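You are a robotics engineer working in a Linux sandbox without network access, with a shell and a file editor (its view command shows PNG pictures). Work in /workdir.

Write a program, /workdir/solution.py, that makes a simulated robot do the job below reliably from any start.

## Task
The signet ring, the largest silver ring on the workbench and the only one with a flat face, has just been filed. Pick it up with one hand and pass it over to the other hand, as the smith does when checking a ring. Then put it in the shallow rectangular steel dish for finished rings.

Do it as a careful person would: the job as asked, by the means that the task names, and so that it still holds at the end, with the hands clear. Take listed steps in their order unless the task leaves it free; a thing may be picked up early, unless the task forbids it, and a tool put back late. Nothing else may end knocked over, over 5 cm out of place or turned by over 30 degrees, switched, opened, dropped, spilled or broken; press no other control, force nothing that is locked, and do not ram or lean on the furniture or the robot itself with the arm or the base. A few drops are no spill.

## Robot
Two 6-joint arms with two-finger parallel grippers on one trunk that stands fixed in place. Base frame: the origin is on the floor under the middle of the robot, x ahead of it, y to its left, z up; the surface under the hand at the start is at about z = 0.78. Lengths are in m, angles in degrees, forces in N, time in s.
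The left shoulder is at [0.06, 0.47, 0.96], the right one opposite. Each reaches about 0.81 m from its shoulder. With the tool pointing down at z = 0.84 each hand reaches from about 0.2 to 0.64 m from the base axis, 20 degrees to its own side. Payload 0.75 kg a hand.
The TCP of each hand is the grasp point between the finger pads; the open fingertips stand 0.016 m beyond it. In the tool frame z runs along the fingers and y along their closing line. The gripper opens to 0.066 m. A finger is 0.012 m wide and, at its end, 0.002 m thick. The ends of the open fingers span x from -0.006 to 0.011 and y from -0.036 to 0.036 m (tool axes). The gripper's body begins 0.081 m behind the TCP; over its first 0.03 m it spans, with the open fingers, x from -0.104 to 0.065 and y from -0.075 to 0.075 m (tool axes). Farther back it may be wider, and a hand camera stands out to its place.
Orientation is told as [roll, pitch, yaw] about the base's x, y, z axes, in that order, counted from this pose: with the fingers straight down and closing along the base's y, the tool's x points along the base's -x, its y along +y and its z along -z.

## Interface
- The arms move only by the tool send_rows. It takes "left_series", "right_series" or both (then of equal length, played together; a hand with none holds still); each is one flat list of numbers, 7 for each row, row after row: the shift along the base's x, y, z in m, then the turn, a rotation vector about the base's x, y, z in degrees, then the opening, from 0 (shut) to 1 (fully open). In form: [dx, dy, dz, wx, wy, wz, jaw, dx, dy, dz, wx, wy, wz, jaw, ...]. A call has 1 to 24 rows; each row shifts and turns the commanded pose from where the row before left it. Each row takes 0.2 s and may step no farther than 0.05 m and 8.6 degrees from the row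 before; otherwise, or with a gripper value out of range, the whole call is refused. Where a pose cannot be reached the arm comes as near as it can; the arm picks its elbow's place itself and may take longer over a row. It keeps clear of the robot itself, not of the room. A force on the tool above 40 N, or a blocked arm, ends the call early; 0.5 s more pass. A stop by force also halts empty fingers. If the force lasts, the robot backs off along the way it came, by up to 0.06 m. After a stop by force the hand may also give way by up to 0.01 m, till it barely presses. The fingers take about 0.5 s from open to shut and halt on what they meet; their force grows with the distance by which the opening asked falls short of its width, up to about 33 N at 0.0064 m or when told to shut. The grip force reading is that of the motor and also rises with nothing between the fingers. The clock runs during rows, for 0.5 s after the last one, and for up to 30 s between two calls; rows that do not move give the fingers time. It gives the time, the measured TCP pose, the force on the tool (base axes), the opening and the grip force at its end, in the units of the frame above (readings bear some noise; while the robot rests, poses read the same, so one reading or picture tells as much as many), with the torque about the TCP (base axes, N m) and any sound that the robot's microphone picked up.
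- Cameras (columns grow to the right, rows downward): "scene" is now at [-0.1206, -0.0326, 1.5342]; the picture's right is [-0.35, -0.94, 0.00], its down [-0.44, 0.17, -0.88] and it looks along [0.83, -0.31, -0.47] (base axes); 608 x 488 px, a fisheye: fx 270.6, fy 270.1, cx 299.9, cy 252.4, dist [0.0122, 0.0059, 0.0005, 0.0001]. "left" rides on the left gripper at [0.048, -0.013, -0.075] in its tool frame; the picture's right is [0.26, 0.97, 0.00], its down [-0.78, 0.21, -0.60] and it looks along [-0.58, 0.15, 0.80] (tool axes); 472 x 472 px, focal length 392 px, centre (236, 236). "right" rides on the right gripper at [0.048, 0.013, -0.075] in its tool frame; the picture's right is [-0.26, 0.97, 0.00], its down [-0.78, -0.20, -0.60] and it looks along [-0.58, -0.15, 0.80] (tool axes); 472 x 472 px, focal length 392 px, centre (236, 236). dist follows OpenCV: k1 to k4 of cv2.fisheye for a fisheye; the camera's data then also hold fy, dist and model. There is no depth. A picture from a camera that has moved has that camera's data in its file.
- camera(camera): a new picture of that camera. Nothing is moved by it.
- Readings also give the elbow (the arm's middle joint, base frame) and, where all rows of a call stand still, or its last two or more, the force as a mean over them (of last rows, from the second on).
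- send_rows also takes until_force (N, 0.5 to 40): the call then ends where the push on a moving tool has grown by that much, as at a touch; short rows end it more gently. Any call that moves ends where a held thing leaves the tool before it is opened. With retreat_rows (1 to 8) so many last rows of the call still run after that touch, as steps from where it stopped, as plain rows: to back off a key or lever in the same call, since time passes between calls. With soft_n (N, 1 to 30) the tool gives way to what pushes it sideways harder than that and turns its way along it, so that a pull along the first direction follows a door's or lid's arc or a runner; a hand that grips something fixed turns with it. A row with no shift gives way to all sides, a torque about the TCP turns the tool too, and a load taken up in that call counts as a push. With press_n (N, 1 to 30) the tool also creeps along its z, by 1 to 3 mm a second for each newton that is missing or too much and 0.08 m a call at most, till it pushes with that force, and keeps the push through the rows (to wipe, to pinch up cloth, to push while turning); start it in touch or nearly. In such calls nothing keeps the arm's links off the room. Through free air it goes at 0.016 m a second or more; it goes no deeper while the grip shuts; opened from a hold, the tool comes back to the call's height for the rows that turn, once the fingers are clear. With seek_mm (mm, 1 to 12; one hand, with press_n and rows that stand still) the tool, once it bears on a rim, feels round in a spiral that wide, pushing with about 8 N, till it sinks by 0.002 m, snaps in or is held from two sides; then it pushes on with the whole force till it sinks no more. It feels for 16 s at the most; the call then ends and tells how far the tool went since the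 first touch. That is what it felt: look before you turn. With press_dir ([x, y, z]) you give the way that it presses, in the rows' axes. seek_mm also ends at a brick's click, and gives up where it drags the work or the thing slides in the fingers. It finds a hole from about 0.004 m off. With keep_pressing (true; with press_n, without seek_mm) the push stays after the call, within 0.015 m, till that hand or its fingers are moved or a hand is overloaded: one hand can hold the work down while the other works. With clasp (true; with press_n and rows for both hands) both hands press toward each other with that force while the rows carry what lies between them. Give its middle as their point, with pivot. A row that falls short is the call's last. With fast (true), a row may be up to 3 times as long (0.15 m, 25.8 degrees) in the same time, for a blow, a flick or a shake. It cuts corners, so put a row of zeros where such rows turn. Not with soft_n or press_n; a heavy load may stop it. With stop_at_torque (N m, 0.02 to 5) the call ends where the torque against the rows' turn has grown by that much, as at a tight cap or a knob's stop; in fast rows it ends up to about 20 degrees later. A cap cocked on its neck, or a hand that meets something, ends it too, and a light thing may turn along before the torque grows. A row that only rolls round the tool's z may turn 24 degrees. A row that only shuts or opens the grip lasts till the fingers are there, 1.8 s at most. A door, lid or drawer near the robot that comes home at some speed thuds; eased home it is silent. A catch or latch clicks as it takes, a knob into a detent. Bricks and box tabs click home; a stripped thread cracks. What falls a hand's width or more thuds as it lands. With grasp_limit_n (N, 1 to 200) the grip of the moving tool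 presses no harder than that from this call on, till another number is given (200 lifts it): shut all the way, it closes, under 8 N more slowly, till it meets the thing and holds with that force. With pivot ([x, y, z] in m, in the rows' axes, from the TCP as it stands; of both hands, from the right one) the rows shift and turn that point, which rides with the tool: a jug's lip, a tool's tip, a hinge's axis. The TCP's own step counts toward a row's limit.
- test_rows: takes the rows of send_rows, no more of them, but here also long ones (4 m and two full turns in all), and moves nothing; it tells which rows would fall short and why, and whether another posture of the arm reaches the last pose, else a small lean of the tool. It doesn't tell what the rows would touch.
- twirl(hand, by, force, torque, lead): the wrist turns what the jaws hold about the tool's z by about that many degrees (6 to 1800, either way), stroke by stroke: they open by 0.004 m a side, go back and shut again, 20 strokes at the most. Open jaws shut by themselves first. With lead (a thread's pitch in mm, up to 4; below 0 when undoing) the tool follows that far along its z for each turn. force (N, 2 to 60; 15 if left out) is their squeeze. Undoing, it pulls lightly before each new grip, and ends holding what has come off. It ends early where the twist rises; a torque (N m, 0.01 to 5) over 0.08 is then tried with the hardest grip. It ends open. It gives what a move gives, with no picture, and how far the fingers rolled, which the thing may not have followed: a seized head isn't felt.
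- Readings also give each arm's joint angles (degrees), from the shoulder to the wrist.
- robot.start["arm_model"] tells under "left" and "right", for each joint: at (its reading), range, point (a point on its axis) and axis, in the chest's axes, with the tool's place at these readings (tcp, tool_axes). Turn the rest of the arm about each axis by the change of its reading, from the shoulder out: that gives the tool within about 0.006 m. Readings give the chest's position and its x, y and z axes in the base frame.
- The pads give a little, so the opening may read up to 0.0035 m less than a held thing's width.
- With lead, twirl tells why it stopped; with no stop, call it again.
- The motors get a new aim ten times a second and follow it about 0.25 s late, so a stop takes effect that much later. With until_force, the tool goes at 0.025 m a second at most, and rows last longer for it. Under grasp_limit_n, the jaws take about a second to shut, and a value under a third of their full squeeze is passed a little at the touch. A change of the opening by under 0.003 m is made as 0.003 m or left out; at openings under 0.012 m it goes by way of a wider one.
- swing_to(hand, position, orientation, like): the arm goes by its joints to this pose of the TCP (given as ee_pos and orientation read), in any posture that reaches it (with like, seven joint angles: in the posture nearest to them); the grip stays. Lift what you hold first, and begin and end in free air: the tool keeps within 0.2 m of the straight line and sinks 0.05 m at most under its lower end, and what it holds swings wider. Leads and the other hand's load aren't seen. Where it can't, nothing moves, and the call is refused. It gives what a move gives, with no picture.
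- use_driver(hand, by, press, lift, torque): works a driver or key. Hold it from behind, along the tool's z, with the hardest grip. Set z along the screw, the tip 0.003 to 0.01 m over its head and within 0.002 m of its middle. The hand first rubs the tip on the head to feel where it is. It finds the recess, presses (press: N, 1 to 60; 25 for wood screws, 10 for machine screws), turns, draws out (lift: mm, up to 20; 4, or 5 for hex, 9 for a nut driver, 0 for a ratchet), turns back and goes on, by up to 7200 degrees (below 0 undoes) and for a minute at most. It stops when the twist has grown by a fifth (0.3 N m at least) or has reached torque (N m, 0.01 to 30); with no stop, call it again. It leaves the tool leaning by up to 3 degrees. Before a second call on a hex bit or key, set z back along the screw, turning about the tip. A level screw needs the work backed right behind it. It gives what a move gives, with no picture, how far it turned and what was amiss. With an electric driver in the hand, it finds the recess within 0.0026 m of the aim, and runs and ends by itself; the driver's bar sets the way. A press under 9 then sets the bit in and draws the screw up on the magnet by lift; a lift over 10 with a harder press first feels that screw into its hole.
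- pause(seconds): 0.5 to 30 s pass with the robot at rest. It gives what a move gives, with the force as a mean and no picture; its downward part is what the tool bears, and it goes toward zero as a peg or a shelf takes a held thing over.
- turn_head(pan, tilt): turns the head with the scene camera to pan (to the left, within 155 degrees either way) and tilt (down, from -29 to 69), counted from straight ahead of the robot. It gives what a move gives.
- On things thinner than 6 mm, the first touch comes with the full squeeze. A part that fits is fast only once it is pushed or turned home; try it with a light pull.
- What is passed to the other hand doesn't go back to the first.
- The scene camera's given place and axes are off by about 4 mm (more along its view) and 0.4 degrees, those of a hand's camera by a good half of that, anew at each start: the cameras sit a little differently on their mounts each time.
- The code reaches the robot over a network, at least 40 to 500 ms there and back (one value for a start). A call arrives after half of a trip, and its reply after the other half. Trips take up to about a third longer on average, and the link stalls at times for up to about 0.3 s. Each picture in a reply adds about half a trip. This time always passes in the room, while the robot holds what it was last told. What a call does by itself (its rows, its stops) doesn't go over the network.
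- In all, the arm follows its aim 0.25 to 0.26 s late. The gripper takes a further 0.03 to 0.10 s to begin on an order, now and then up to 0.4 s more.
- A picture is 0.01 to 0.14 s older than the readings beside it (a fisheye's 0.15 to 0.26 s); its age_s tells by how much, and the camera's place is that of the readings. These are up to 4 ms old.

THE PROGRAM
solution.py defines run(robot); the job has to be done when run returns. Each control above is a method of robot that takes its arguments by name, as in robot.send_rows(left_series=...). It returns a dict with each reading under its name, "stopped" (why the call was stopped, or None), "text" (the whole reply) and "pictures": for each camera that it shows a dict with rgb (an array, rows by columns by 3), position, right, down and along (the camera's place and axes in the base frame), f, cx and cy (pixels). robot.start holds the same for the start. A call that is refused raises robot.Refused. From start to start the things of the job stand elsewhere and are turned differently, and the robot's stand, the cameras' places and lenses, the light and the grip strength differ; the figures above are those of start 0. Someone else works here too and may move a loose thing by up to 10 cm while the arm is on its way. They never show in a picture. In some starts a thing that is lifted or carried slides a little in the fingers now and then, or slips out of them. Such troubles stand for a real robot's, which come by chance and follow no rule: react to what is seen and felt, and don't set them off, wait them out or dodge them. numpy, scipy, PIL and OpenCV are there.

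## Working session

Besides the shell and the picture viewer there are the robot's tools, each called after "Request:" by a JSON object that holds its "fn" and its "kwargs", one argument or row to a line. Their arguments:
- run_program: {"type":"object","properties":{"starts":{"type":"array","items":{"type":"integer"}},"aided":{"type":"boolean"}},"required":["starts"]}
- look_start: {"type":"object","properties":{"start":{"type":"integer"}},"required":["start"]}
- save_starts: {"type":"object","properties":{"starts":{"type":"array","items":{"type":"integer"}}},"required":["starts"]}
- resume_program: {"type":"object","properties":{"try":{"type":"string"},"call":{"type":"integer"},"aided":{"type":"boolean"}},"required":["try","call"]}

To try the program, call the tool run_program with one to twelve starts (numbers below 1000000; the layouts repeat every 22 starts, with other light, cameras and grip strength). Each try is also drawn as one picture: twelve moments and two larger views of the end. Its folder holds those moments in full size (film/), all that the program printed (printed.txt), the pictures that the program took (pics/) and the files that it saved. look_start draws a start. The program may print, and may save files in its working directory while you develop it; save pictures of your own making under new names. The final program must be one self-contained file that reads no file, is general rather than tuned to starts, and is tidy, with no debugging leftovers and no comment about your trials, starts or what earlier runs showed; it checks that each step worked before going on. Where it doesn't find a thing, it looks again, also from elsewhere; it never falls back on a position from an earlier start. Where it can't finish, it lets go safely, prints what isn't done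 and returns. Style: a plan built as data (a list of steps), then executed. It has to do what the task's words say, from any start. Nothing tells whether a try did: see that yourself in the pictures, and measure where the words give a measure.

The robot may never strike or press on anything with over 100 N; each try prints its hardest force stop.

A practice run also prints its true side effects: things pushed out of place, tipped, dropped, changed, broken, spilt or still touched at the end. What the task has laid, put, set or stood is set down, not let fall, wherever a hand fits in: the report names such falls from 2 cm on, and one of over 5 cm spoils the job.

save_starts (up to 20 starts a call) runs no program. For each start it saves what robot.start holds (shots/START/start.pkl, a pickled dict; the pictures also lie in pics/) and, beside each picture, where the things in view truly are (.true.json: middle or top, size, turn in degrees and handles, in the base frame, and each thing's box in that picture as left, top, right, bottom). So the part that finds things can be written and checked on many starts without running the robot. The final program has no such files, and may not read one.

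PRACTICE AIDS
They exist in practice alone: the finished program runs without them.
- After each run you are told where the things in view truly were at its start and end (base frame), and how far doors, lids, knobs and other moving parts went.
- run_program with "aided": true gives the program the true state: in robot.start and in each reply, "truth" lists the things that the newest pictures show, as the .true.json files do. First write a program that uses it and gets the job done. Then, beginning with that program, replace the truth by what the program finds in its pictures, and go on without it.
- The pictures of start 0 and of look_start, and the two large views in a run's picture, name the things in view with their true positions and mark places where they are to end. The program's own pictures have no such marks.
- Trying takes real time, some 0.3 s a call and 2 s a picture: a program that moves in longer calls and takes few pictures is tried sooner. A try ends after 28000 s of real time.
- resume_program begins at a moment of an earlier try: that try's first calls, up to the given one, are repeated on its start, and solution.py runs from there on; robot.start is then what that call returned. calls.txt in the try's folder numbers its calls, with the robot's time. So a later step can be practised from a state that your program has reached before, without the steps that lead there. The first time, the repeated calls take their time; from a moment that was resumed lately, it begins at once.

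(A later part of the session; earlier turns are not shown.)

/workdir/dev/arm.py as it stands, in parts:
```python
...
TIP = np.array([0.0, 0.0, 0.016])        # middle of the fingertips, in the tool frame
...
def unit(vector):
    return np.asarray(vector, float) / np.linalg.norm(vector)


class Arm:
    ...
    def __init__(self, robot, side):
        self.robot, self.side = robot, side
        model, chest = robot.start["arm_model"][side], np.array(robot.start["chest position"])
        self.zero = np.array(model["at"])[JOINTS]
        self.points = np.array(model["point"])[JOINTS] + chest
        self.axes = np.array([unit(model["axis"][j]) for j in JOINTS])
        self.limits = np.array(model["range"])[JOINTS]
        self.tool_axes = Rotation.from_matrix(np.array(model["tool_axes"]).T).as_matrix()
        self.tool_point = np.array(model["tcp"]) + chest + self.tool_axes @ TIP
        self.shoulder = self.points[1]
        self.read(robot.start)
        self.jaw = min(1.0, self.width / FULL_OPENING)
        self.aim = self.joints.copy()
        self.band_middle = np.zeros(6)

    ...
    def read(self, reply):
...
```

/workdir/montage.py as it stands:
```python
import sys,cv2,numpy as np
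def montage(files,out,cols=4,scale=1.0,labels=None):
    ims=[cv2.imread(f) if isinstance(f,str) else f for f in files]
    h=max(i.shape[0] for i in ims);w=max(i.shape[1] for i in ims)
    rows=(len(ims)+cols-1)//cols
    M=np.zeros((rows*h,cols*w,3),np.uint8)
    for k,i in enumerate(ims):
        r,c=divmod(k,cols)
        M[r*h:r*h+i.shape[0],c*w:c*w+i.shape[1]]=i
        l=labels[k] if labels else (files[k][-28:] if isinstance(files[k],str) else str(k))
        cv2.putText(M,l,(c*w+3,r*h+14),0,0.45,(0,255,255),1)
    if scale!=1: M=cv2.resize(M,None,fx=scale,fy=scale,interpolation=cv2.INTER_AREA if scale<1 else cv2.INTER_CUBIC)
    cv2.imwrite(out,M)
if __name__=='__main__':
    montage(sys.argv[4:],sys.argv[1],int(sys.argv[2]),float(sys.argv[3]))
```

View /workdir/viz/a.png

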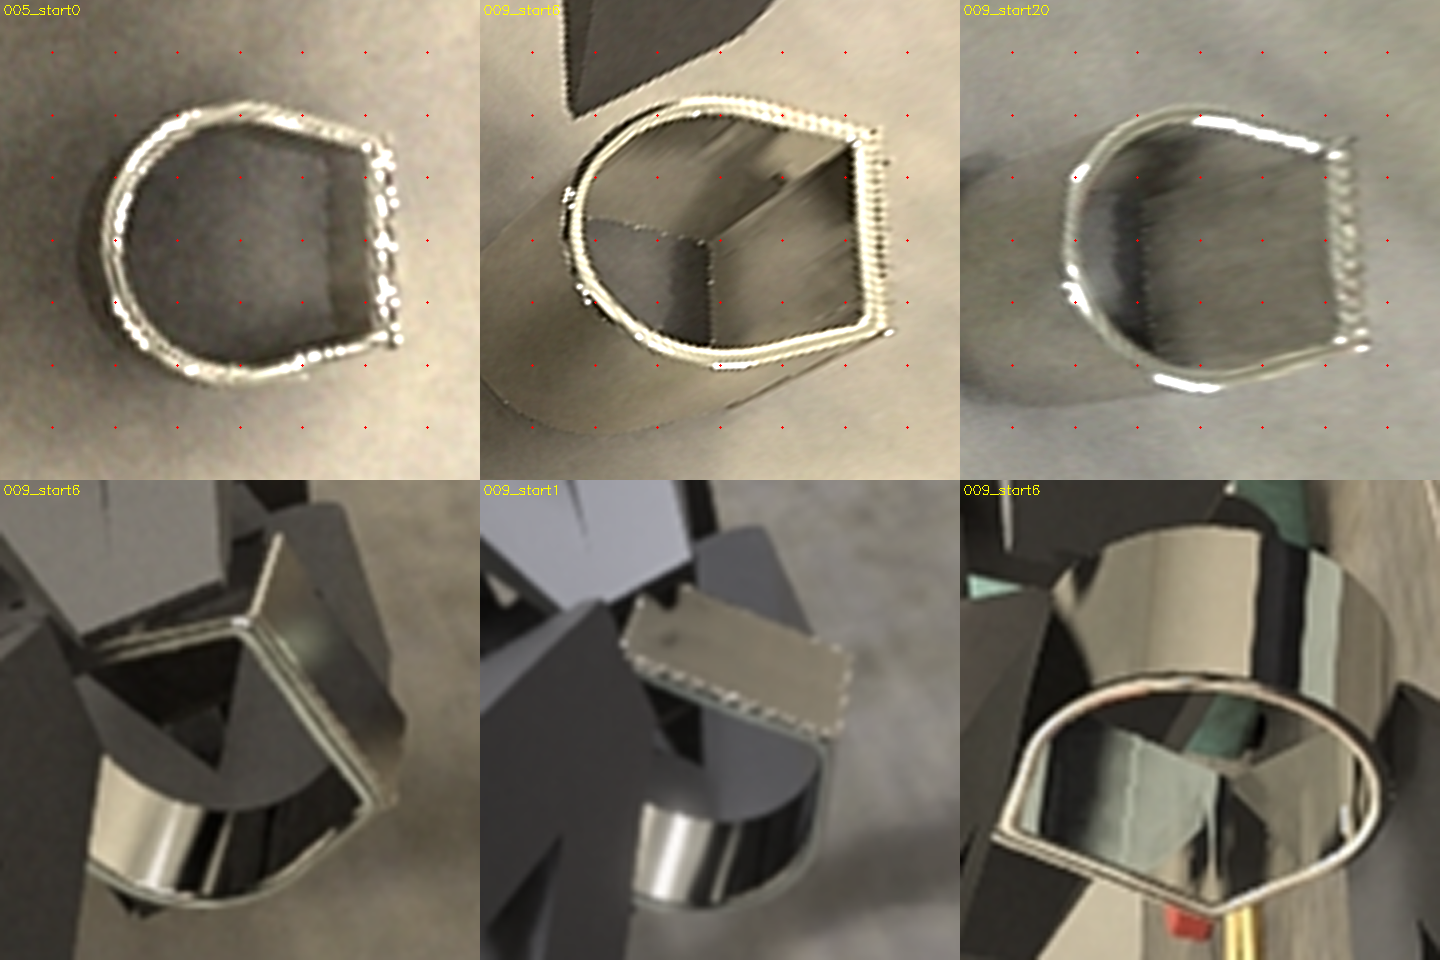

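```bash
cd /workdir; cat > dev/vis.py <<'E'


class View:
    """A picture with its camera's geometry and a map of its edges."""

    def __init__(self, picture, offset=np.zeros(3)):
        self.picture, self.rgb = picture, picture["rgb"]
        self.axes = np.array([picture["right"], picture["down"], picture["along"]], float)
        self.position = np.array(picture["position"], float) + offset
        self.focal = np.array([picture["f"], picture.get("fy", picture["f"])])
        self.middle = np.array([picture["cx"], picture["cy"]]) - 0.5
        self.size = np.array(self.rgb.shape[1::-1])
        self.hidden = np.zeros(self.rgb.shape[:2], np.uint8)
        self.maps = {}

    def project(self, points):
        local = (points - self.position) @ self.axes.T
        across, depth = local[..., :2], local[..., 2:]
        if self.picture.get("model") != "fisheye":
            return self.middle + self.focal * across / np.maximum(depth, 1e-3)
        radius = np.maximum(np.linalg.norm(across, axis=-1, keepdims=True), 1e-9)
        angle = np.arctan2(radius, depth)
        bent = angle * (1 + sum(k * angle ** (2 * n + 2) for n, k in enumerate(self.picture["dist"])))
        return self.middle + self.focal * across * bent / radius

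    def ray(self, pixel):
        """Direction of a pixel of a hand camera."""
        return unit(np.r_[(pixel - self.middle) / self.focal, 1.0] @ self.axes)

    def sees(self, pixels):
        inside = np.all((pixels >= 1) & (pixels <= self.size - 2), axis=-1)
        column, row = np.moveaxis(np.clip(np.rint(pixels), 0, self.size - 1).astype(int), -1, 0)
        return inside & (self.hidden[row, column] == 0)

    def edges(self, blur):
        if blur not in self.maps:
            if None not in self.maps:
                self.maps[None] = edge_map(self.rgb)
            self.maps[blur] = spread(self.maps[None], self.hidden == 0, blur)
        return self.maps[blur]

    def trace(self, points, tangents):
        """Pixels of points on edges, and the edges' directions there as doubled angles."""
        pixels = self.project(points)
        du, dv = (self.project(points + 1e-4 * tangents) - pixels).T
        return pixels, np.column_stack([dv * dv - du * du, -2 * du * dv]) / (du * du + dv * dv + 1e-12)[:, None]

    def agreement(self, points, tangents, blur):
        """How well the picture shows these edges: 0 by chance, toward 1 for a clear match."""
        pixels, directions = self.trace(points, tangents)
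        seen = self.sees(pixels)
        found = np.sum(sample(self.edges(blur), pixels[seen]) * directions[seen])
        return found / np.sqrt(len(pixels) * max(seen.sum(), 1))


def sample(image, pixels):
    corner = np.floor(pixels).astype(int)
    (u, v), (du, dv) = corner.T, (pixels - corner).T[:, :, None]
    return ((1 - dv) * ((1 - du) * image[v, u] + du * image[v, u + 1])
            + dv * ((1 - du) * image[v + 1, u] + du * image[v + 1, u + 1]))


def edge_map(rgb):
    """Edge direction at each pixel as a doubled angle, so that polarity does not count; strong edges saturate."""
    image = cv2.GaussianBlur(np.log(rgb.astype(np.float32) + 25), (0, 0), 0.8)
    gu, gv = cv2.Sobel(image, -1, 1, 0), cv2.Sobel(image, -1, 0, 1)
    uu, vv, uv = (gu * gu).sum(2), (gv * gv).sum(2), (gu * gv).sum(2)
    power = uu + vv
    floor = EP['floor'] * np.median(power) + 1e-6
    weight = np.log1p(power / floor) ** EP['pw'] / (power + 1e-9) / EP['div']
    return np.dstack([(uu - vv) * weight, 2 * uv * weight]).astype(np.float32)


def spread(edges, visible, blur):
    """Widen the edges by a blur and take out broad textures such as wood grain."""
    edges = edges * visible[:, :, None]
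    return (cv2.GaussianBlur(edges, (0, 0), blur) - cv2.GaussianBlur(edges, (0, 0), 5 + blur)) * max(1.0, blur / 1.5) ** 0.5

EP = dict(floor=4, pw=0.7, div=1.5)


def climb(score, start, steps, halvings=3):
    """Pattern search for the nearest maximum of a score."""
    best, value, steps = np.array(start, float), score(np.array(start, float)), np.array(steps, float)
    for _ in range(halvings + 1):
        for _ in range(12):
            before = value
            for step in np.diag(steps)[steps > 0]:
                for trial in (best + step, best - step):
                    trial_value = score(trial)
                    if trial_value > value:
                        best, value = trial, trial_value
                        break
            if value == before:
                break
        steps = steps / 2
    return best, value


def shift_scores(view, points, tangents, blur, radius):
    """Agreement for every shift of the edges in the picture by up to so many pixels."""
    pixels, directions = view.trace(points, tangents)
    corner = np.floor(pixels.min(0)).astype(int)
    column, row = (np.rint(pixels).astype(int) - corner).T
    template = np.zeros((row.max() + 1, column.max() + 1, 2), np.float32)
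    np.add.at(template, (row, column), directions / len(pixels))
    size = np.array(template.shape[1::-1]) + 2 * radius
    cut = np.float32([[1, 0, radius - corner[0]], [0, 1, radius - corner[1]]])
    window = cv2.warpAffine(view.edges(blur), cut, tuple(map(int, size)), flags=cv2.INTER_NEAREST)
    return cv2.matchTemplate(window, template, cv2.TM_CCORR)


def peak(scores):
    """The best score of a square of shifts, and its shift."""
    _, value, _, place = cv2.minMaxLoc(scores)
    return value, np.array(place) - len(scores) // 2


def line(start, end, count):
    """Points along a straight edge, with their tangents."""
    start, end = np.array(start, float), np.array(end, float)
    parts = (np.arange(count)[:, None] + 0.5) / count
    return np.hstack([start + parts * (end - start), np.tile(unit(end - start), (count, 1))])
E
cat > dev/f1.py <<'E'
import pickle,sys
exec(open('dev/arm.py').read()+open('dev/vis.py').read())
from montage import montage
np.set_printoptions(precision=3,suppress=True,linewidth=200)
CAM={'left':np.array([0.048,-0.0128,-0.075]),'right':np.array([0.048,0.0128,-0.075])}
def tool_view(p,side):
    al=unit([-0.5765,0.1528*(1 if side=='left' else -1),0.8027]);ri=unit(np.cross(al,[0,0,-1.]));ri*=np.sign(ri[1]);dn=np.cross(al,ri)
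    return View(dict(p,position=CAM[side]-TIP,right=ri,down=dn,along=al))
def finger_edges(w,s,L=0.04):
    h,k,t,m,k2=s;E=[]
    for g in(-1,1):
        y=g*w/2
        E+=[line([h,y,0],[-h,y,0],10),line([-h,y,0],[-h-k*L,y,-L],20),line([h,y+g*t,0],[h+k2*L,y+g*(t+m*L),-L],20)]
    E=np.vstack(E);return E[:,:3],E[:,3:]
def calib(v,w,s):
    P,T=finger_edges(w,s);best=None
    for d in(-0.006,-0.003,0,0.003,0.006):
        o=unit(-v.position)*d
        val,sh=peak(shift_scores(v,P+o,T,2.0,40))
        if best is None or val>best[0]: best=(val,v.ray(v.project(o)+sh)*np.linalg.norm(o-v.position)+v.position)
    o=best[1]
    for blur,st in((2.0,0.001),(0.7,0.0004)):
        o,val=climb(lambda x:v.agreement(P+x,T,blur),o,[st]*3)
    return o,val
if __name__=='__main__':
    data=[]
    for n,k,r in pickle.load(open('runs/005_start0/log.pkl','rb')):
        if 'left_width' in r:w=r['left_width']
        if n in('camera:h0.03','camera:j0.5','camera:j0.7'): data.append((tool_view(r['pictures']['left'],'left'),w))
    o=np.array([0.0014,0.003,0.0019]);x=np.r_[o,0.00505,0.2,0.0013,0.5,0.2]
    def sc(x,blur): 
        return np.mean([v.agreement(finger_edges(w,x[3:])[0]+x[:3],finger_edges(w,x[3:])[1],blur) for v,w in data])
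    best=max(((sc(np.r_[x[:4],k,x[5],m,k],3.),k,m) for k in np.arange(0.1,0.4,0.02) for m in np.arange(0.2,0.8,0.03)));print(best)
    x[4]=x[7]=best[1];x[6]=best[2]
    for blur in(2.,0.7):
        x,val=climb(lambda x:sc(x,blur),x,[3e-4]*4+[0.01,3e-4,0.02,0.01],4);print(x*1e3,val)
    ims=[]
    for v,w in data[:3]:
        im=np.clip(v.rgb[:,:,::-1]*1.7,0,255).astype(np.uint8).copy()
        for u in v.project(finger_edges(w,x[3:],0.06)[0]+x[:3]): cv2.circle(im,tuple(np.rint(u).astype(int)),1,(0,0,255),-1)
        ims.append(im)
    montage(ims,'viz/a.png',3,1)
E
PYTHONPATH=. python3 dev/f1.py
```

```text
Traceback (most recent call last):
  File "/workdir/dev/f1.py", line 2, in <module>
    exec(open('dev/arm.py').read()+open('dev/vis.py').read())
    ~~~~^^^^^^^^^^^^^^^^^^^^^^^^^^^^^^^^^^^^^^^^^^^^^^^^^^^^^
  File "<string>", line 1, in <module>
ModuleNotFoundError: No module named 'cv2'
```

View /workdir/viz/a.png

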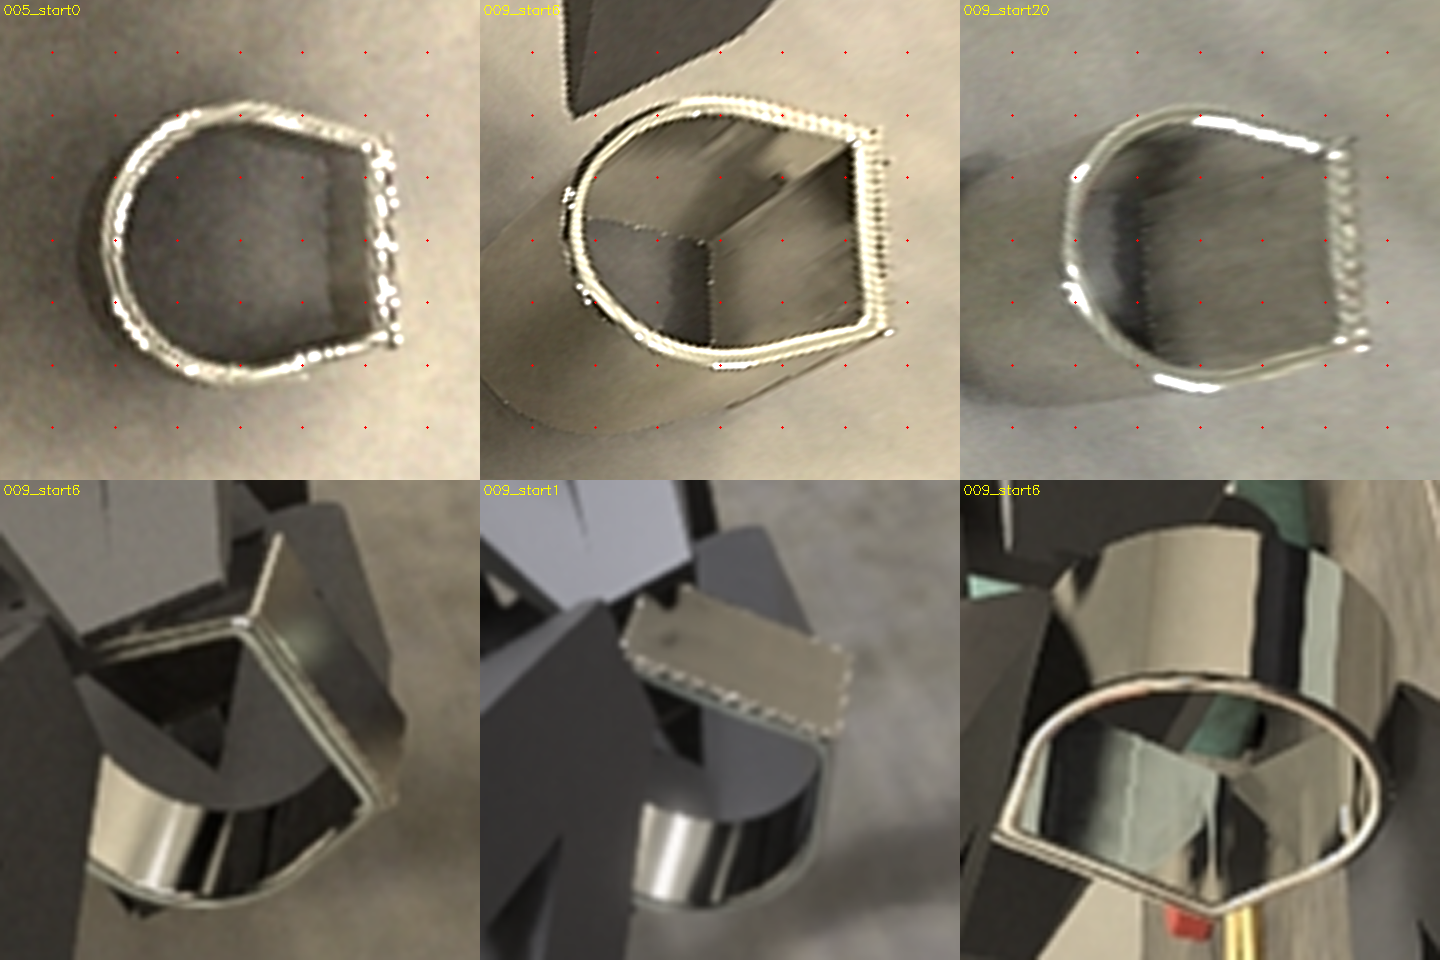

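```bash
cd /workdir; cp montage.py dev/; rm viz/a.png; python3 dev/f1.py
```

```text
(np.float64(0.5229229095001018), np.float64(0.2), np.float64(0.44))
[  1.55    2.794   1.863   4.919 183.125   1.413 432.5   200.625] 0.6740501441561034
[  1.55    2.869   1.975   4.919 190.      1.431 428.75  201.25 ] 1.0096243494817316
```

View /workdir/viz/a.png

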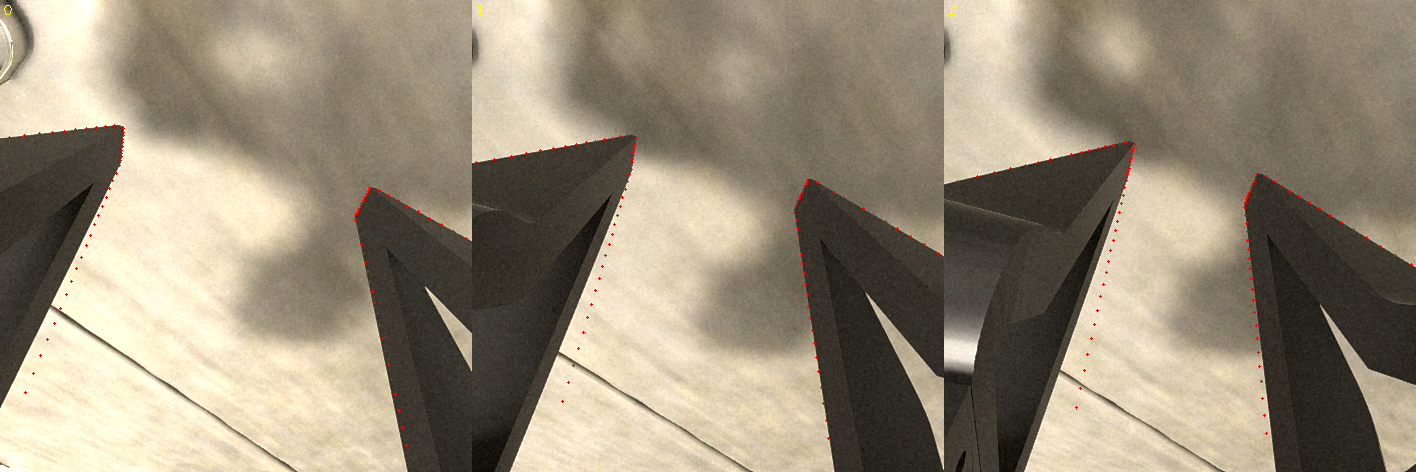

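```bash
cd /workdir; python3 - <<'E'
s=open('dev/f1.py').read()
s=s.replace("h,k,t,m,k2=s","h,k,t,m,k2,sl=s").replace("line([-h,y,0],[-h-k*L,y,-L],20)","line([-h,y,0],[-h-k*L,y+g*sl*L,-L],20)")
a=s.index("    o=np.array([0.0014");b=s.index("    ims=[]")
s=s[:a]+'''    x=np.array([1.55e-3,2.87e-3,1.97e-3,4.95e-3,0.19,1.43e-3,0.43,0.2,0])
    def sc(x,blur): 
        return np.mean([v.agreement(finger_edges(w,x[3:])[0]+x[:3],finger_edges(w,x[3:])[1],blur) for v,w in data])
    best=max(((sc(np.r_[x[:4],k,x[5:8],m],1.5),k,m) for k in np.arange(0.0,0.5,0.02) for m in np.arange(-0.05,0.1,0.005)));print(best)
    x[4]=best[1];x[8]=best[2]
    for blur in(1.5,0.7):
        x,val=climb(lambda x:sc(x,blur),x,[3e-4]*4+[0.01,3e-4,0.02,0.01,0.004],4);print(x*1e3,val)
    best=max(((sc(np.r_[x[:6],m,k,x[8]],0.7),k,m) for k in np.arange(0.1,0.4,0.01) for m in np.arange(0.2,0.6,0.01)));print(best)
    x[6]=best[2];x[7]=best[1]
    S=x[3:]
    for s in range(0,40):
        st=pickle.load(open(f'shots/{s}/start.pkl','rb'));out=''
        for h in('left','right'):
            o,val=calib(tool_view(st['pictures'][h],h),st[h+'_width'],S);out+=f' {np.round(o*1e3,1)} {val:.2f}'
        print(s,out,end='\\n' if s%2 else ' | ')
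'''+s[b:]
open('dev/f1.py','w').write(s)
E
python3 dev/f1.py | tr -s ' '
```

```text
(np.float64(0.9386676540780091), np.float64(0.34), np.float64(0.08999999999999993))
[ 1.494 2.908 1.989 4.95 347.5 1.524 430. 200. 91.5 ] 0.9465871094350714
[ 1.475 2.926 2.045 4.95 347.5 1.524 430. 200. 91.75 ] 1.3313660390746629
(np.float64(1.3313660390746633), np.float64(0.19999999999999996), np.float64(0.4300000000000002))
0 [1.5 2.9 1.9] 1.32 [ 7. -0.7 -1. ] 1.28 | 1 [2.6 2.2 1.5] 1.33 [0.9 0.5 3.7] 1.46
2 [ 3.3 -1.6 -0.4] 1.22 [ 4.8 -2.2 -0.9] 1.22 | 3 [ 6.7 -2.2 -0.3] 1.44 [ 5.9 0.3 -2.6] 1.30
4 [ 4.5 -1.6 -0.5] 1.00 [ 3.6 -0.3 -2.5] 1.42 | 5 [-0.1 -0.4 -0.2] 1.32 [3.3 2.2 0.4] 1.37
6 [4.8 0.2 1.8] 1.40 [5. 0. 1.6] 1.29 | 7 [ 4.6 0.9 -1. ] 1.26 [ 5.3 -2.6 0.4] 1.24
8 [ 2.2 -1.3 3. ] 1.45 [ 5.9 1.6 -1.6] 1.38 | 9 [ 5.4 0.7 -0.3] 1.35 [ 4.6 -0.6 0.8] 1.40
10 [ 2.5 -1.8 -2.9] 1.33 [ 6.7 0.5 -1.1] 1.24 | 11 [3.6 4.3 7.5] 0.47 [ 5.6 1.1 -1. ] 1.19
12 [ 3.7 -0.5 2. ] 1.08 [ 6.3 -0.4 2. ] 1.31 | 13 [4.6 1.6 3.8] 1.32 [4.5 0.5 2.4] 1.40
14 [ 2.6 -2.9 1.5] 1.42 [ 4.8 0.8 -0.7] 1.14 | 15 [ 3.7 -0.1 -1.2] 1.36 [ 6.2 2.8 -4.1] 1.24
16 [ 5.8 0.2 -0.6] 1.13 [4.3 0.5 5. ] 1.08 | 17 [ 3.9 -0.9 0.7] 1.29 [3.1 1.5 3.9] 1.42
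18 [ 4.2 -1.7 -0.6] 1.08 [0.4 1. 3.7] 1.42 | 19 [ 2.2 -2.4 1.7] 1.30 [ 2.3 1.8 -3.4] 1.35
20 [ 2.3 -0.2 -0.8] 1.22 [ 3.1 -0.6 2.3] 1.15 | 21 [ 2.3 -1.5 -1.5] 1.45 [2. 0.2 3.4] 1.33
22 [ 5.3 -0.6 2.1] 1.43 [ 5.1 -0.6 0.7] 1.18 | 23 [ 6. -1.9 -1.9] 1.46 [ 6.7 0.6 -2.5] 1.36
24 [ 4.6 -1.7 -3.5] 1.31 [4.6 0.7 0.5] 1.29 | 25 [0.7 1. 1.1] 1.49 [ 2.8 0.3 -2.7] 1.39
26 [0. 0.5 0.6] 1.31 [ 1.7 -1.3 1.4] 1.33 | 27 [ 6.1 -0.5 -3. ] 1.28 [ 3.6 -0.1 -0. ] 1.47
28 [ 6.4 0.2 -1.7] 1.18 [4.1 1.1 2.1] 1.32 | 29 [ 9. -1.4 -2.1] 1.28 [1.8 0.3 3.8] 1.47
30 [1.5 1.3 0.4] 1.42 [ 3.8 -2.8 1.1] 1.27 | 31 [ 4. -0.7 2.5] 1.23 [4.4 1.2 2.6] 1.44
32 [3.7 1. 0.7] 1.43 [ 5.3 -0.2 -0. ] 1.41 | 33 [ 4.6 0.9 -4.3] 1.37 [ 2.9 0.9 -1.5] 1.33
34 [ 5.1 -0.9 -0.4] 1.30 [ 2.3 -2.7 1.8] 1.29 | 35 [ 6.2 1.4 -0.8] 1.35 [ 3. 0.9 -1.3] 1.24
36 [2.5 1.6 2.7] 1.43 [ 3.1 -1.2 0.2] 1.34 | 37 [ 5.1 0.3 -3.5] 1.35 [ 5.8 1.8 -4.5] 1.21
38 [4.1 2.8 1.6] 1.30 [4. 0. 1.7] 1.38 | 39 [4.2 0.7 1.1] 1.40 [ 6.1 1. -2.1] 1.30
```

View /workdir/viz/a.png

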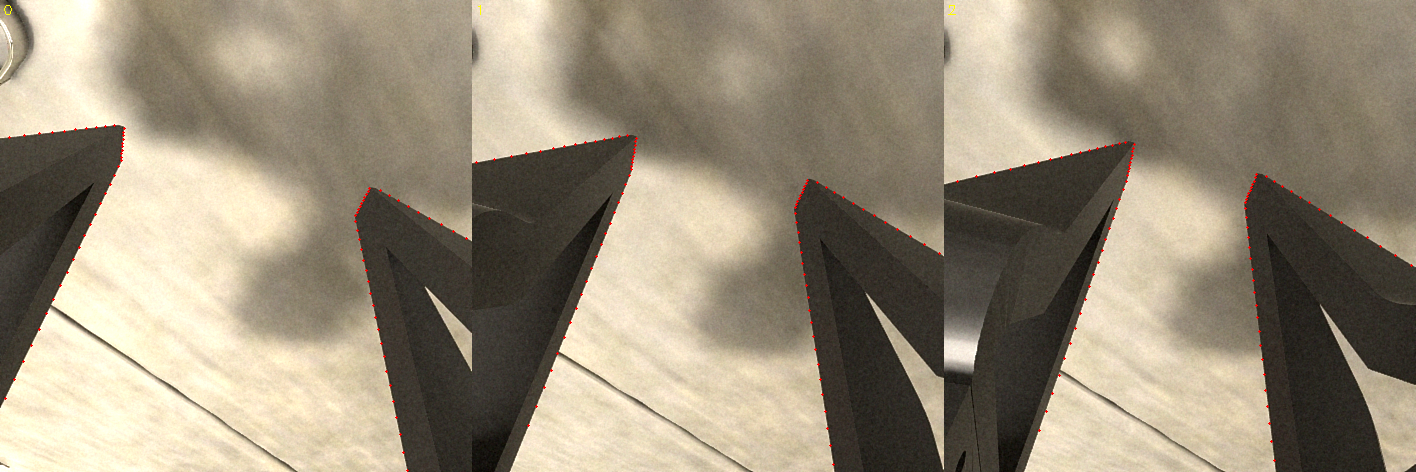

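```bash
cd /workdir && ls && ls dev runs && cat dev/arm.py dev/vis.py dev/logger.py
```

```text
dev
geo.py
kin.py
montage.py
pics
runs
shots
show.py
solution.py
start0
viz
dev:
arm.py
e1.py
e2.py
e3.py
e4.py
e5.py
e6.py
f1.py
k1.py
lib.py
logger.py
montage.py
vis.py

runs:
002_start1
004_start0
005_start0
006_start2
007_start2
007_start5
007_start8
008_start14
009_start1
009_start13
009_start20
009_start6
import cv2
import numpy as np
from scipy.spatial.transform import Rotation

UP = np.array([0.0, 0.0, 1.0])
TOOL_DOWN = np.diag([-1.0, 1.0, -1.0])
FULL_OPENING = 0.066
TIP = np.array([0.0, 0.0, 0.016])        # middle of the fingertips, in the tool frame
JOINTS = [0, 1, 3, 4, 5, 6]              # the third of the seven listed joints is fixed
FRICTION = np.array([0.12, 1.05, 0.38, 0.1, 0.2, 0.1])   # half of each joint's dead band, degrees
ROW_SHIFT, ROW_TURN, ROWS_A_CALL = 0.045, 8.0, 24


def turn(vector):
    """Rotation matrix of a rotation vector in degrees."""
    return Rotation.from_rotvec(vector, degrees=True).as_matrix()


def turn_between(start, end):
    """Rotation vector, in degrees, that takes one set of axes to another."""
    return Rotation.from_matrix(end @ start.T).as_rotvec(degrees=True)


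def unit(vector):
    return np.asarray(vector, float) / np.linalg.norm(vector)


class Arm:
    """One arm. Poses are those of the point midway between the fingertips."""

    def __init__(self, robot, side):
        self.robot, self.side = robot, side
        model, chest = robot.start["arm_model"][side], np.array(robot.start["chest position"])
        self.zero = np.array(model["at"])[JOINTS]
        self.points = np.array(model["point"])[JOINTS] + chest
        self.axes = np.array([unit(model["axis"][j]) for j in JOINTS])
        self.limits = np.array(model["range"])[JOINTS]
        self.tool_axes = Rotation.from_matrix(np.array(model["tool_axes"]).T).as_matrix()
        self.tool_point = np.array(model["tcp"]) + chest + self.tool_axes @ TIP
        self.shoulder = self.points[1]
        self.read(robot.start)
        self.jaw = min(1.0, self.width / FULL_OPENING)
        self.aim = self.joints.copy()
        self.band_middle = np.zeros(6)

    def forward(self, joints):
        """Tip position, tool axes and Jacobian at these joint angles."""
        rotation, shift, axes, points = np.eye(3), np.zeros(3), [], []
        steps = turn(self.axes * (joints - self.zero)[:, None])
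        for axis, point, step in zip(self.axes, self.points, steps):
            axes.append(rotation @ axis)
            points.append(rotation @ point + shift)
            shift = shift + rotation @ (point - step @ point)
            rotation = rotation @ step
        tip = rotation @ self.tool_point + shift
        jacobian = np.vstack([np.cross(axes, tip - np.array(points)).T, np.transpose(axes)])
        return tip, rotation @ self.tool_axes, jacobian

    def inverse(self, position, rotation, seed):
        """Joint angles near the seed that give this pose, or None."""
        joints = np.array(seed, float)
        for _ in range(60):
            tip, axes, jacobian = self.forward(joints)
            error = np.r_[position - tip, np.radians(turn_between(axes, rotation))]
            if np.abs(error).max() < 2e-5:
                return joints
            step = np.linalg.solve(jacobian.T @ jacobian + 1e-6 * np.eye(6), jacobian.T @ error)
            joints += np.degrees(step) / max(1.0, np.abs(step).max() / 0.25)
        return None

    def read(self, reply):
        name = self.side + "_"
        self.rotation = Rotation.from_euler("xyz", reply[name + "orientation"], degrees=True).as_matrix() @ TOOL_DOWN
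        self.position = np.array(reply[name + "ee_pos"]) + self.rotation @ TIP
        self.width, self.squeeze = reply[name + "width"], reply[name + "grasp_force"]
        coarse = np.array(reply[name + "joint angles"])[JOINTS]
        tip, _, jacobian = self.forward(coarse)
        self.joints = coarse + np.degrees(np.linalg.pinv(jacobian[:3], 0.05) @ (self.position - tip))

    def route(self, position, rotation, stride):
        """Joint angles along the straight way to a pose, or None where it leaves the arm's reach."""
        start, axes, _ = self.forward(self.joints)
        twist = turn_between(axes, rotation)
        count = int(max(np.linalg.norm(position - start) / stride, np.linalg.norm(twist) / 6.0)) + 1
        path = [self.joints]
        for part in np.arange(1, count + 1) / count:
            joints = self.inverse(start + part * (position - start), turn(part * twist) @ axes, path[-1])
            if joints is None or np.any(joints < self.limits[:, 0] + 2) or np.any(joints > self.limits[:, 1] - 2):
                return None
            path.append(joints)
        return path

    def play(self, aims, **options):
        """Send the rows that lead the commanded pose through these joint angles. True if all of them ran."""
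        rows = []
        for aim in aims:
            (p0, r0, _), (p1, r1, _) = self.forward(self.aim), self.forward(aim)
            shift, twist = (p1 - r1 @ TIP) - (p0 - r0 @ TIP), turn_between(r0, r1)
            count = int(max(np.linalg.norm(shift) / ROW_SHIFT, np.linalg.norm(twist) / ROW_TURN)) + 1
            rows += [[*(shift / count), *(twist / count), self.jaw]] * count
            self.aim = aim
        for first in range(0, len(rows), ROWS_A_CALL):
            series = [float(x) for row in rows[first:first + ROWS_A_CALL] for x in row]
            reply = self.robot.send_rows(**{self.side + "_series": series}, **options)
            self.read(reply)
            if reply["stopped"] or "out of reach" in reply["text"]:
                self.aim = self.joints + self.band_middle
                return False
        return True

    def move(self, position, rotation, stride=0.03):
        """Go straight to a pose, leading each joint by its friction. True if the whole way was run."""
        path = self.route(np.asarray(position, float), rotation, stride)
        if path is None:
            return False
        lead, anchor, heading, aims = self.aim - self.joints, path[0], np.zeros(6), []
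        for before, joints in zip(path, path[1:]):
            going = np.abs(joints - anchor) > 0.04
            heading = np.where(going, np.sign(joints - anchor), heading)
            anchor = np.where(going, joints, anchor)
            wanted = np.where(heading != 0, self.band_middle + heading * FRICTION, lead)
            if np.abs(wanted - lead).max() > 0.5:
                aims.append(before + wanted)
            lead = wanted
            aims.append(joints + lead)
        if not self.play(aims + aims[-1:]):
            return False
        lead = self.aim - self.joints
        moved = np.where(np.abs(self.joints - path[0]) > 0.1, heading, 0)
        kept = np.clip(self.band_middle, lead - FRICTION, lead + FRICTION)
        self.band_middle = np.where(moved != 0, lead - moved * FRICTION, kept)
        return True

    def settle(self, position, rotation, within=0.0015, stride=0.03, tries=4):
        """Move to a pose and correct until the readings agree with it."""
        for _ in range(tries):
            if not self.move(position, rotation, stride):
                return False
            if np.linalg.norm(self.position - position) < within:
                break
        return True

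    def grip(self, opening, **options):
        self.jaw = opening / FULL_OPENING
        self.play([self.aim] * 3, **options)

    def leaning(self, point, tilt):
        """Tool axes that lean by so many degrees from straight down, away from the shoulder toward a point."""
        offset = point - self.shoulder
        return turn(UP * np.degrees(np.arctan2(offset[1], offset[0]))) @ turn([0, -tilt, 0]) @ TOOL_DOWN


class View:
    """A picture with its camera's geometry and a map of its edges."""

    def __init__(self, picture, offset=np.zeros(3)):
        self.picture, self.rgb = picture, picture["rgb"]
        self.axes = np.array([picture["right"], picture["down"], picture["along"]], float)
        self.position = np.array(picture["position"], float) + offset
        self.focal = np.array([picture["f"], picture.get("fy", picture["f"])])
        self.middle = np.array([picture["cx"], picture["cy"]]) - 0.5
        self.size = np.array(self.rgb.shape[1::-1])
        self.hidden = np.zeros(self.rgb.shape[:2], np.uint8)
        self.maps = {}

    def project(self, points):
        local = (points - self.position) @ self.axes.T
        across, depth = local[..., :2], local[..., 2:]
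        if self.picture.get("model") != "fisheye":
            return self.middle + self.focal * across / np.maximum(depth, 1e-3)
        radius = np.maximum(np.linalg.norm(across, axis=-1, keepdims=True), 1e-9)
        angle = np.arctan2(radius, depth)
        bent = angle * (1 + sum(k * angle ** (2 * n + 2) for n, k in enumerate(self.picture["dist"])))
        return self.middle + self.focal * across * bent / radius

    def ray(self, pixel):
        """Direction of a pixel of a hand camera."""
        return unit(np.r_[(pixel - self.middle) / self.focal, 1.0] @ self.axes)

    def sees(self, pixels):
        inside = np.all((pixels >= 1) & (pixels <= self.size - 2), axis=-1)
        column, row = np.moveaxis(np.clip(np.rint(pixels), 0, self.size - 1).astype(int), -1, 0)
        return inside & (self.hidden[row, column] == 0)

    def edges(self, blur):
        if blur not in self.maps:
            if None not in self.maps:
                self.maps[None] = edge_map(self.rgb)
            self.maps[blur] = spread(self.maps[None], self.hidden == 0, blur)
        return self.maps[blur]

    def trace(self, points, tangents):
        """Pixels of points on edges, and the edges' directions there as doubled angles."""
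        pixels = self.project(points)
        du, dv = (self.project(points + 1e-4 * tangents) - pixels).T
        return pixels, np.column_stack([dv * dv - du * du, -2 * du * dv]) / (du * du + dv * dv + 1e-12)[:, None]

    def agreement(self, points, tangents, blur):
        """How well the picture shows these edges: 0 by chance, toward 1 for a clear match."""
        pixels, directions = self.trace(points, tangents)
        seen = self.sees(pixels)
        found = np.sum(sample(self.edges(blur), pixels[seen]) * directions[seen])
        return found / np.sqrt(len(pixels) * max(seen.sum(), 1))


def sample(image, pixels):
    corner = np.floor(pixels).astype(int)
    (u, v), (du, dv) = corner.T, (pixels - corner).T[:, :, None]
    return ((1 - dv) * ((1 - du) * image[v, u] + du * image[v, u + 1])
            + dv * ((1 - du) * image[v + 1, u] + du * image[v + 1, u + 1]))


def edge_map(rgb):
    """Edge direction at each pixel as a doubled angle, so that polarity does not count; strong edges saturate."""
    image = cv2.GaussianBlur(np.log(rgb.astype(np.float32) + 25), (0, 0), 0.8)
    gu, gv = cv2.Sobel(image, -1, 1, 0), cv2.Sobel(image, -1, 0, 1)
    uu, vv, uv = (gu * gu).sum(2), (gv * gv).sum(2), (gu * gv).sum(2)
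    power = uu + vv
    floor = EP['floor'] * np.median(power) + 1e-6
    weight = np.log1p(power / floor) ** EP['pw'] / (power + 1e-9) / EP['div']
    return np.dstack([(uu - vv) * weight, 2 * uv * weight]).astype(np.float32)


def spread(edges, visible, blur):
    """Widen the edges by a blur and take out broad textures such as wood grain."""
    edges = edges * visible[:, :, None]
    return (cv2.GaussianBlur(edges, (0, 0), blur) - cv2.GaussianBlur(edges, (0, 0), 5 + blur)) * max(1.0, blur / 1.5) ** 0.5

EP = dict(floor=4, pw=0.7, div=1.5)


def climb(score, start, steps, halvings=3):
    """Pattern search for the nearest maximum of a score."""
    best, value, steps = np.array(start, float), score(np.array(start, float)), np.array(steps, float)
    for _ in range(halvings + 1):
        for _ in range(12):
            before = value
            for step in np.diag(steps)[steps > 0]:
                for trial in (best + step, best - step):
                    trial_value = score(trial)
                    if trial_value > value:
                        best, value = trial, trial_value
                        break
            if value == before:
                break
        steps = steps / 2
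    return best, value


def shift_scores(view, points, tangents, blur, radius):
    """Agreement for every shift of the edges in the picture by up to so many pixels."""
    pixels, directions = view.trace(points, tangents)
    corner = np.floor(pixels.min(0)).astype(int)
    column, row = (np.rint(pixels).astype(int) - corner).T
    template = np.zeros((row.max() + 1, column.max() + 1, 2), np.float32)
    np.add.at(template, (row, column), directions / len(pixels))
    size = np.array(template.shape[1::-1]) + 2 * radius
    cut = np.float32([[1, 0, radius - corner[0]], [0, 1, radius - corner[1]]])
    window = cv2.warpAffine(view.edges(blur), cut, tuple(map(int, size)), flags=cv2.INTER_NEAREST)
    return cv2.matchTemplate(window, template, cv2.TM_CCORR)


def peak(scores):
    """The best score of a square of shifts, and its shift."""
    _, value, _, place = cv2.minMaxLoc(scores)
    return value, np.array(place) - len(scores) // 2


def line(start, end, count):
    """Points along a straight edge, with their tangents."""
    start, end = np.array(start, float), np.array(end, float)
    parts = (np.arange(count)[:, None] + 0.5) / count
    return np.hstack([start + parts * (end - start), np.tile(unit(end - start), (count, 1))])


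# ---- development wrapper ----
import pickle as _pickle
class _Log:
    def __init__(s,robot):
        s._r=robot; s.start=robot.start; s.Refused=robot.Refused; s.log=[('start',{},robot.start)]; s.tag=''
    def __getattr__(s,name):
        f=getattr(s._r,name)
        def g(**k):
            rep=f(**k); s.log.append((name+':'+s.tag,k,rep)); return rep
        return g
_run=run
def run(robot):
    r=_Log(robot)
    try: _run(r)
    finally: _pickle.dump(r.log,open('log.pkl','wb'))
```

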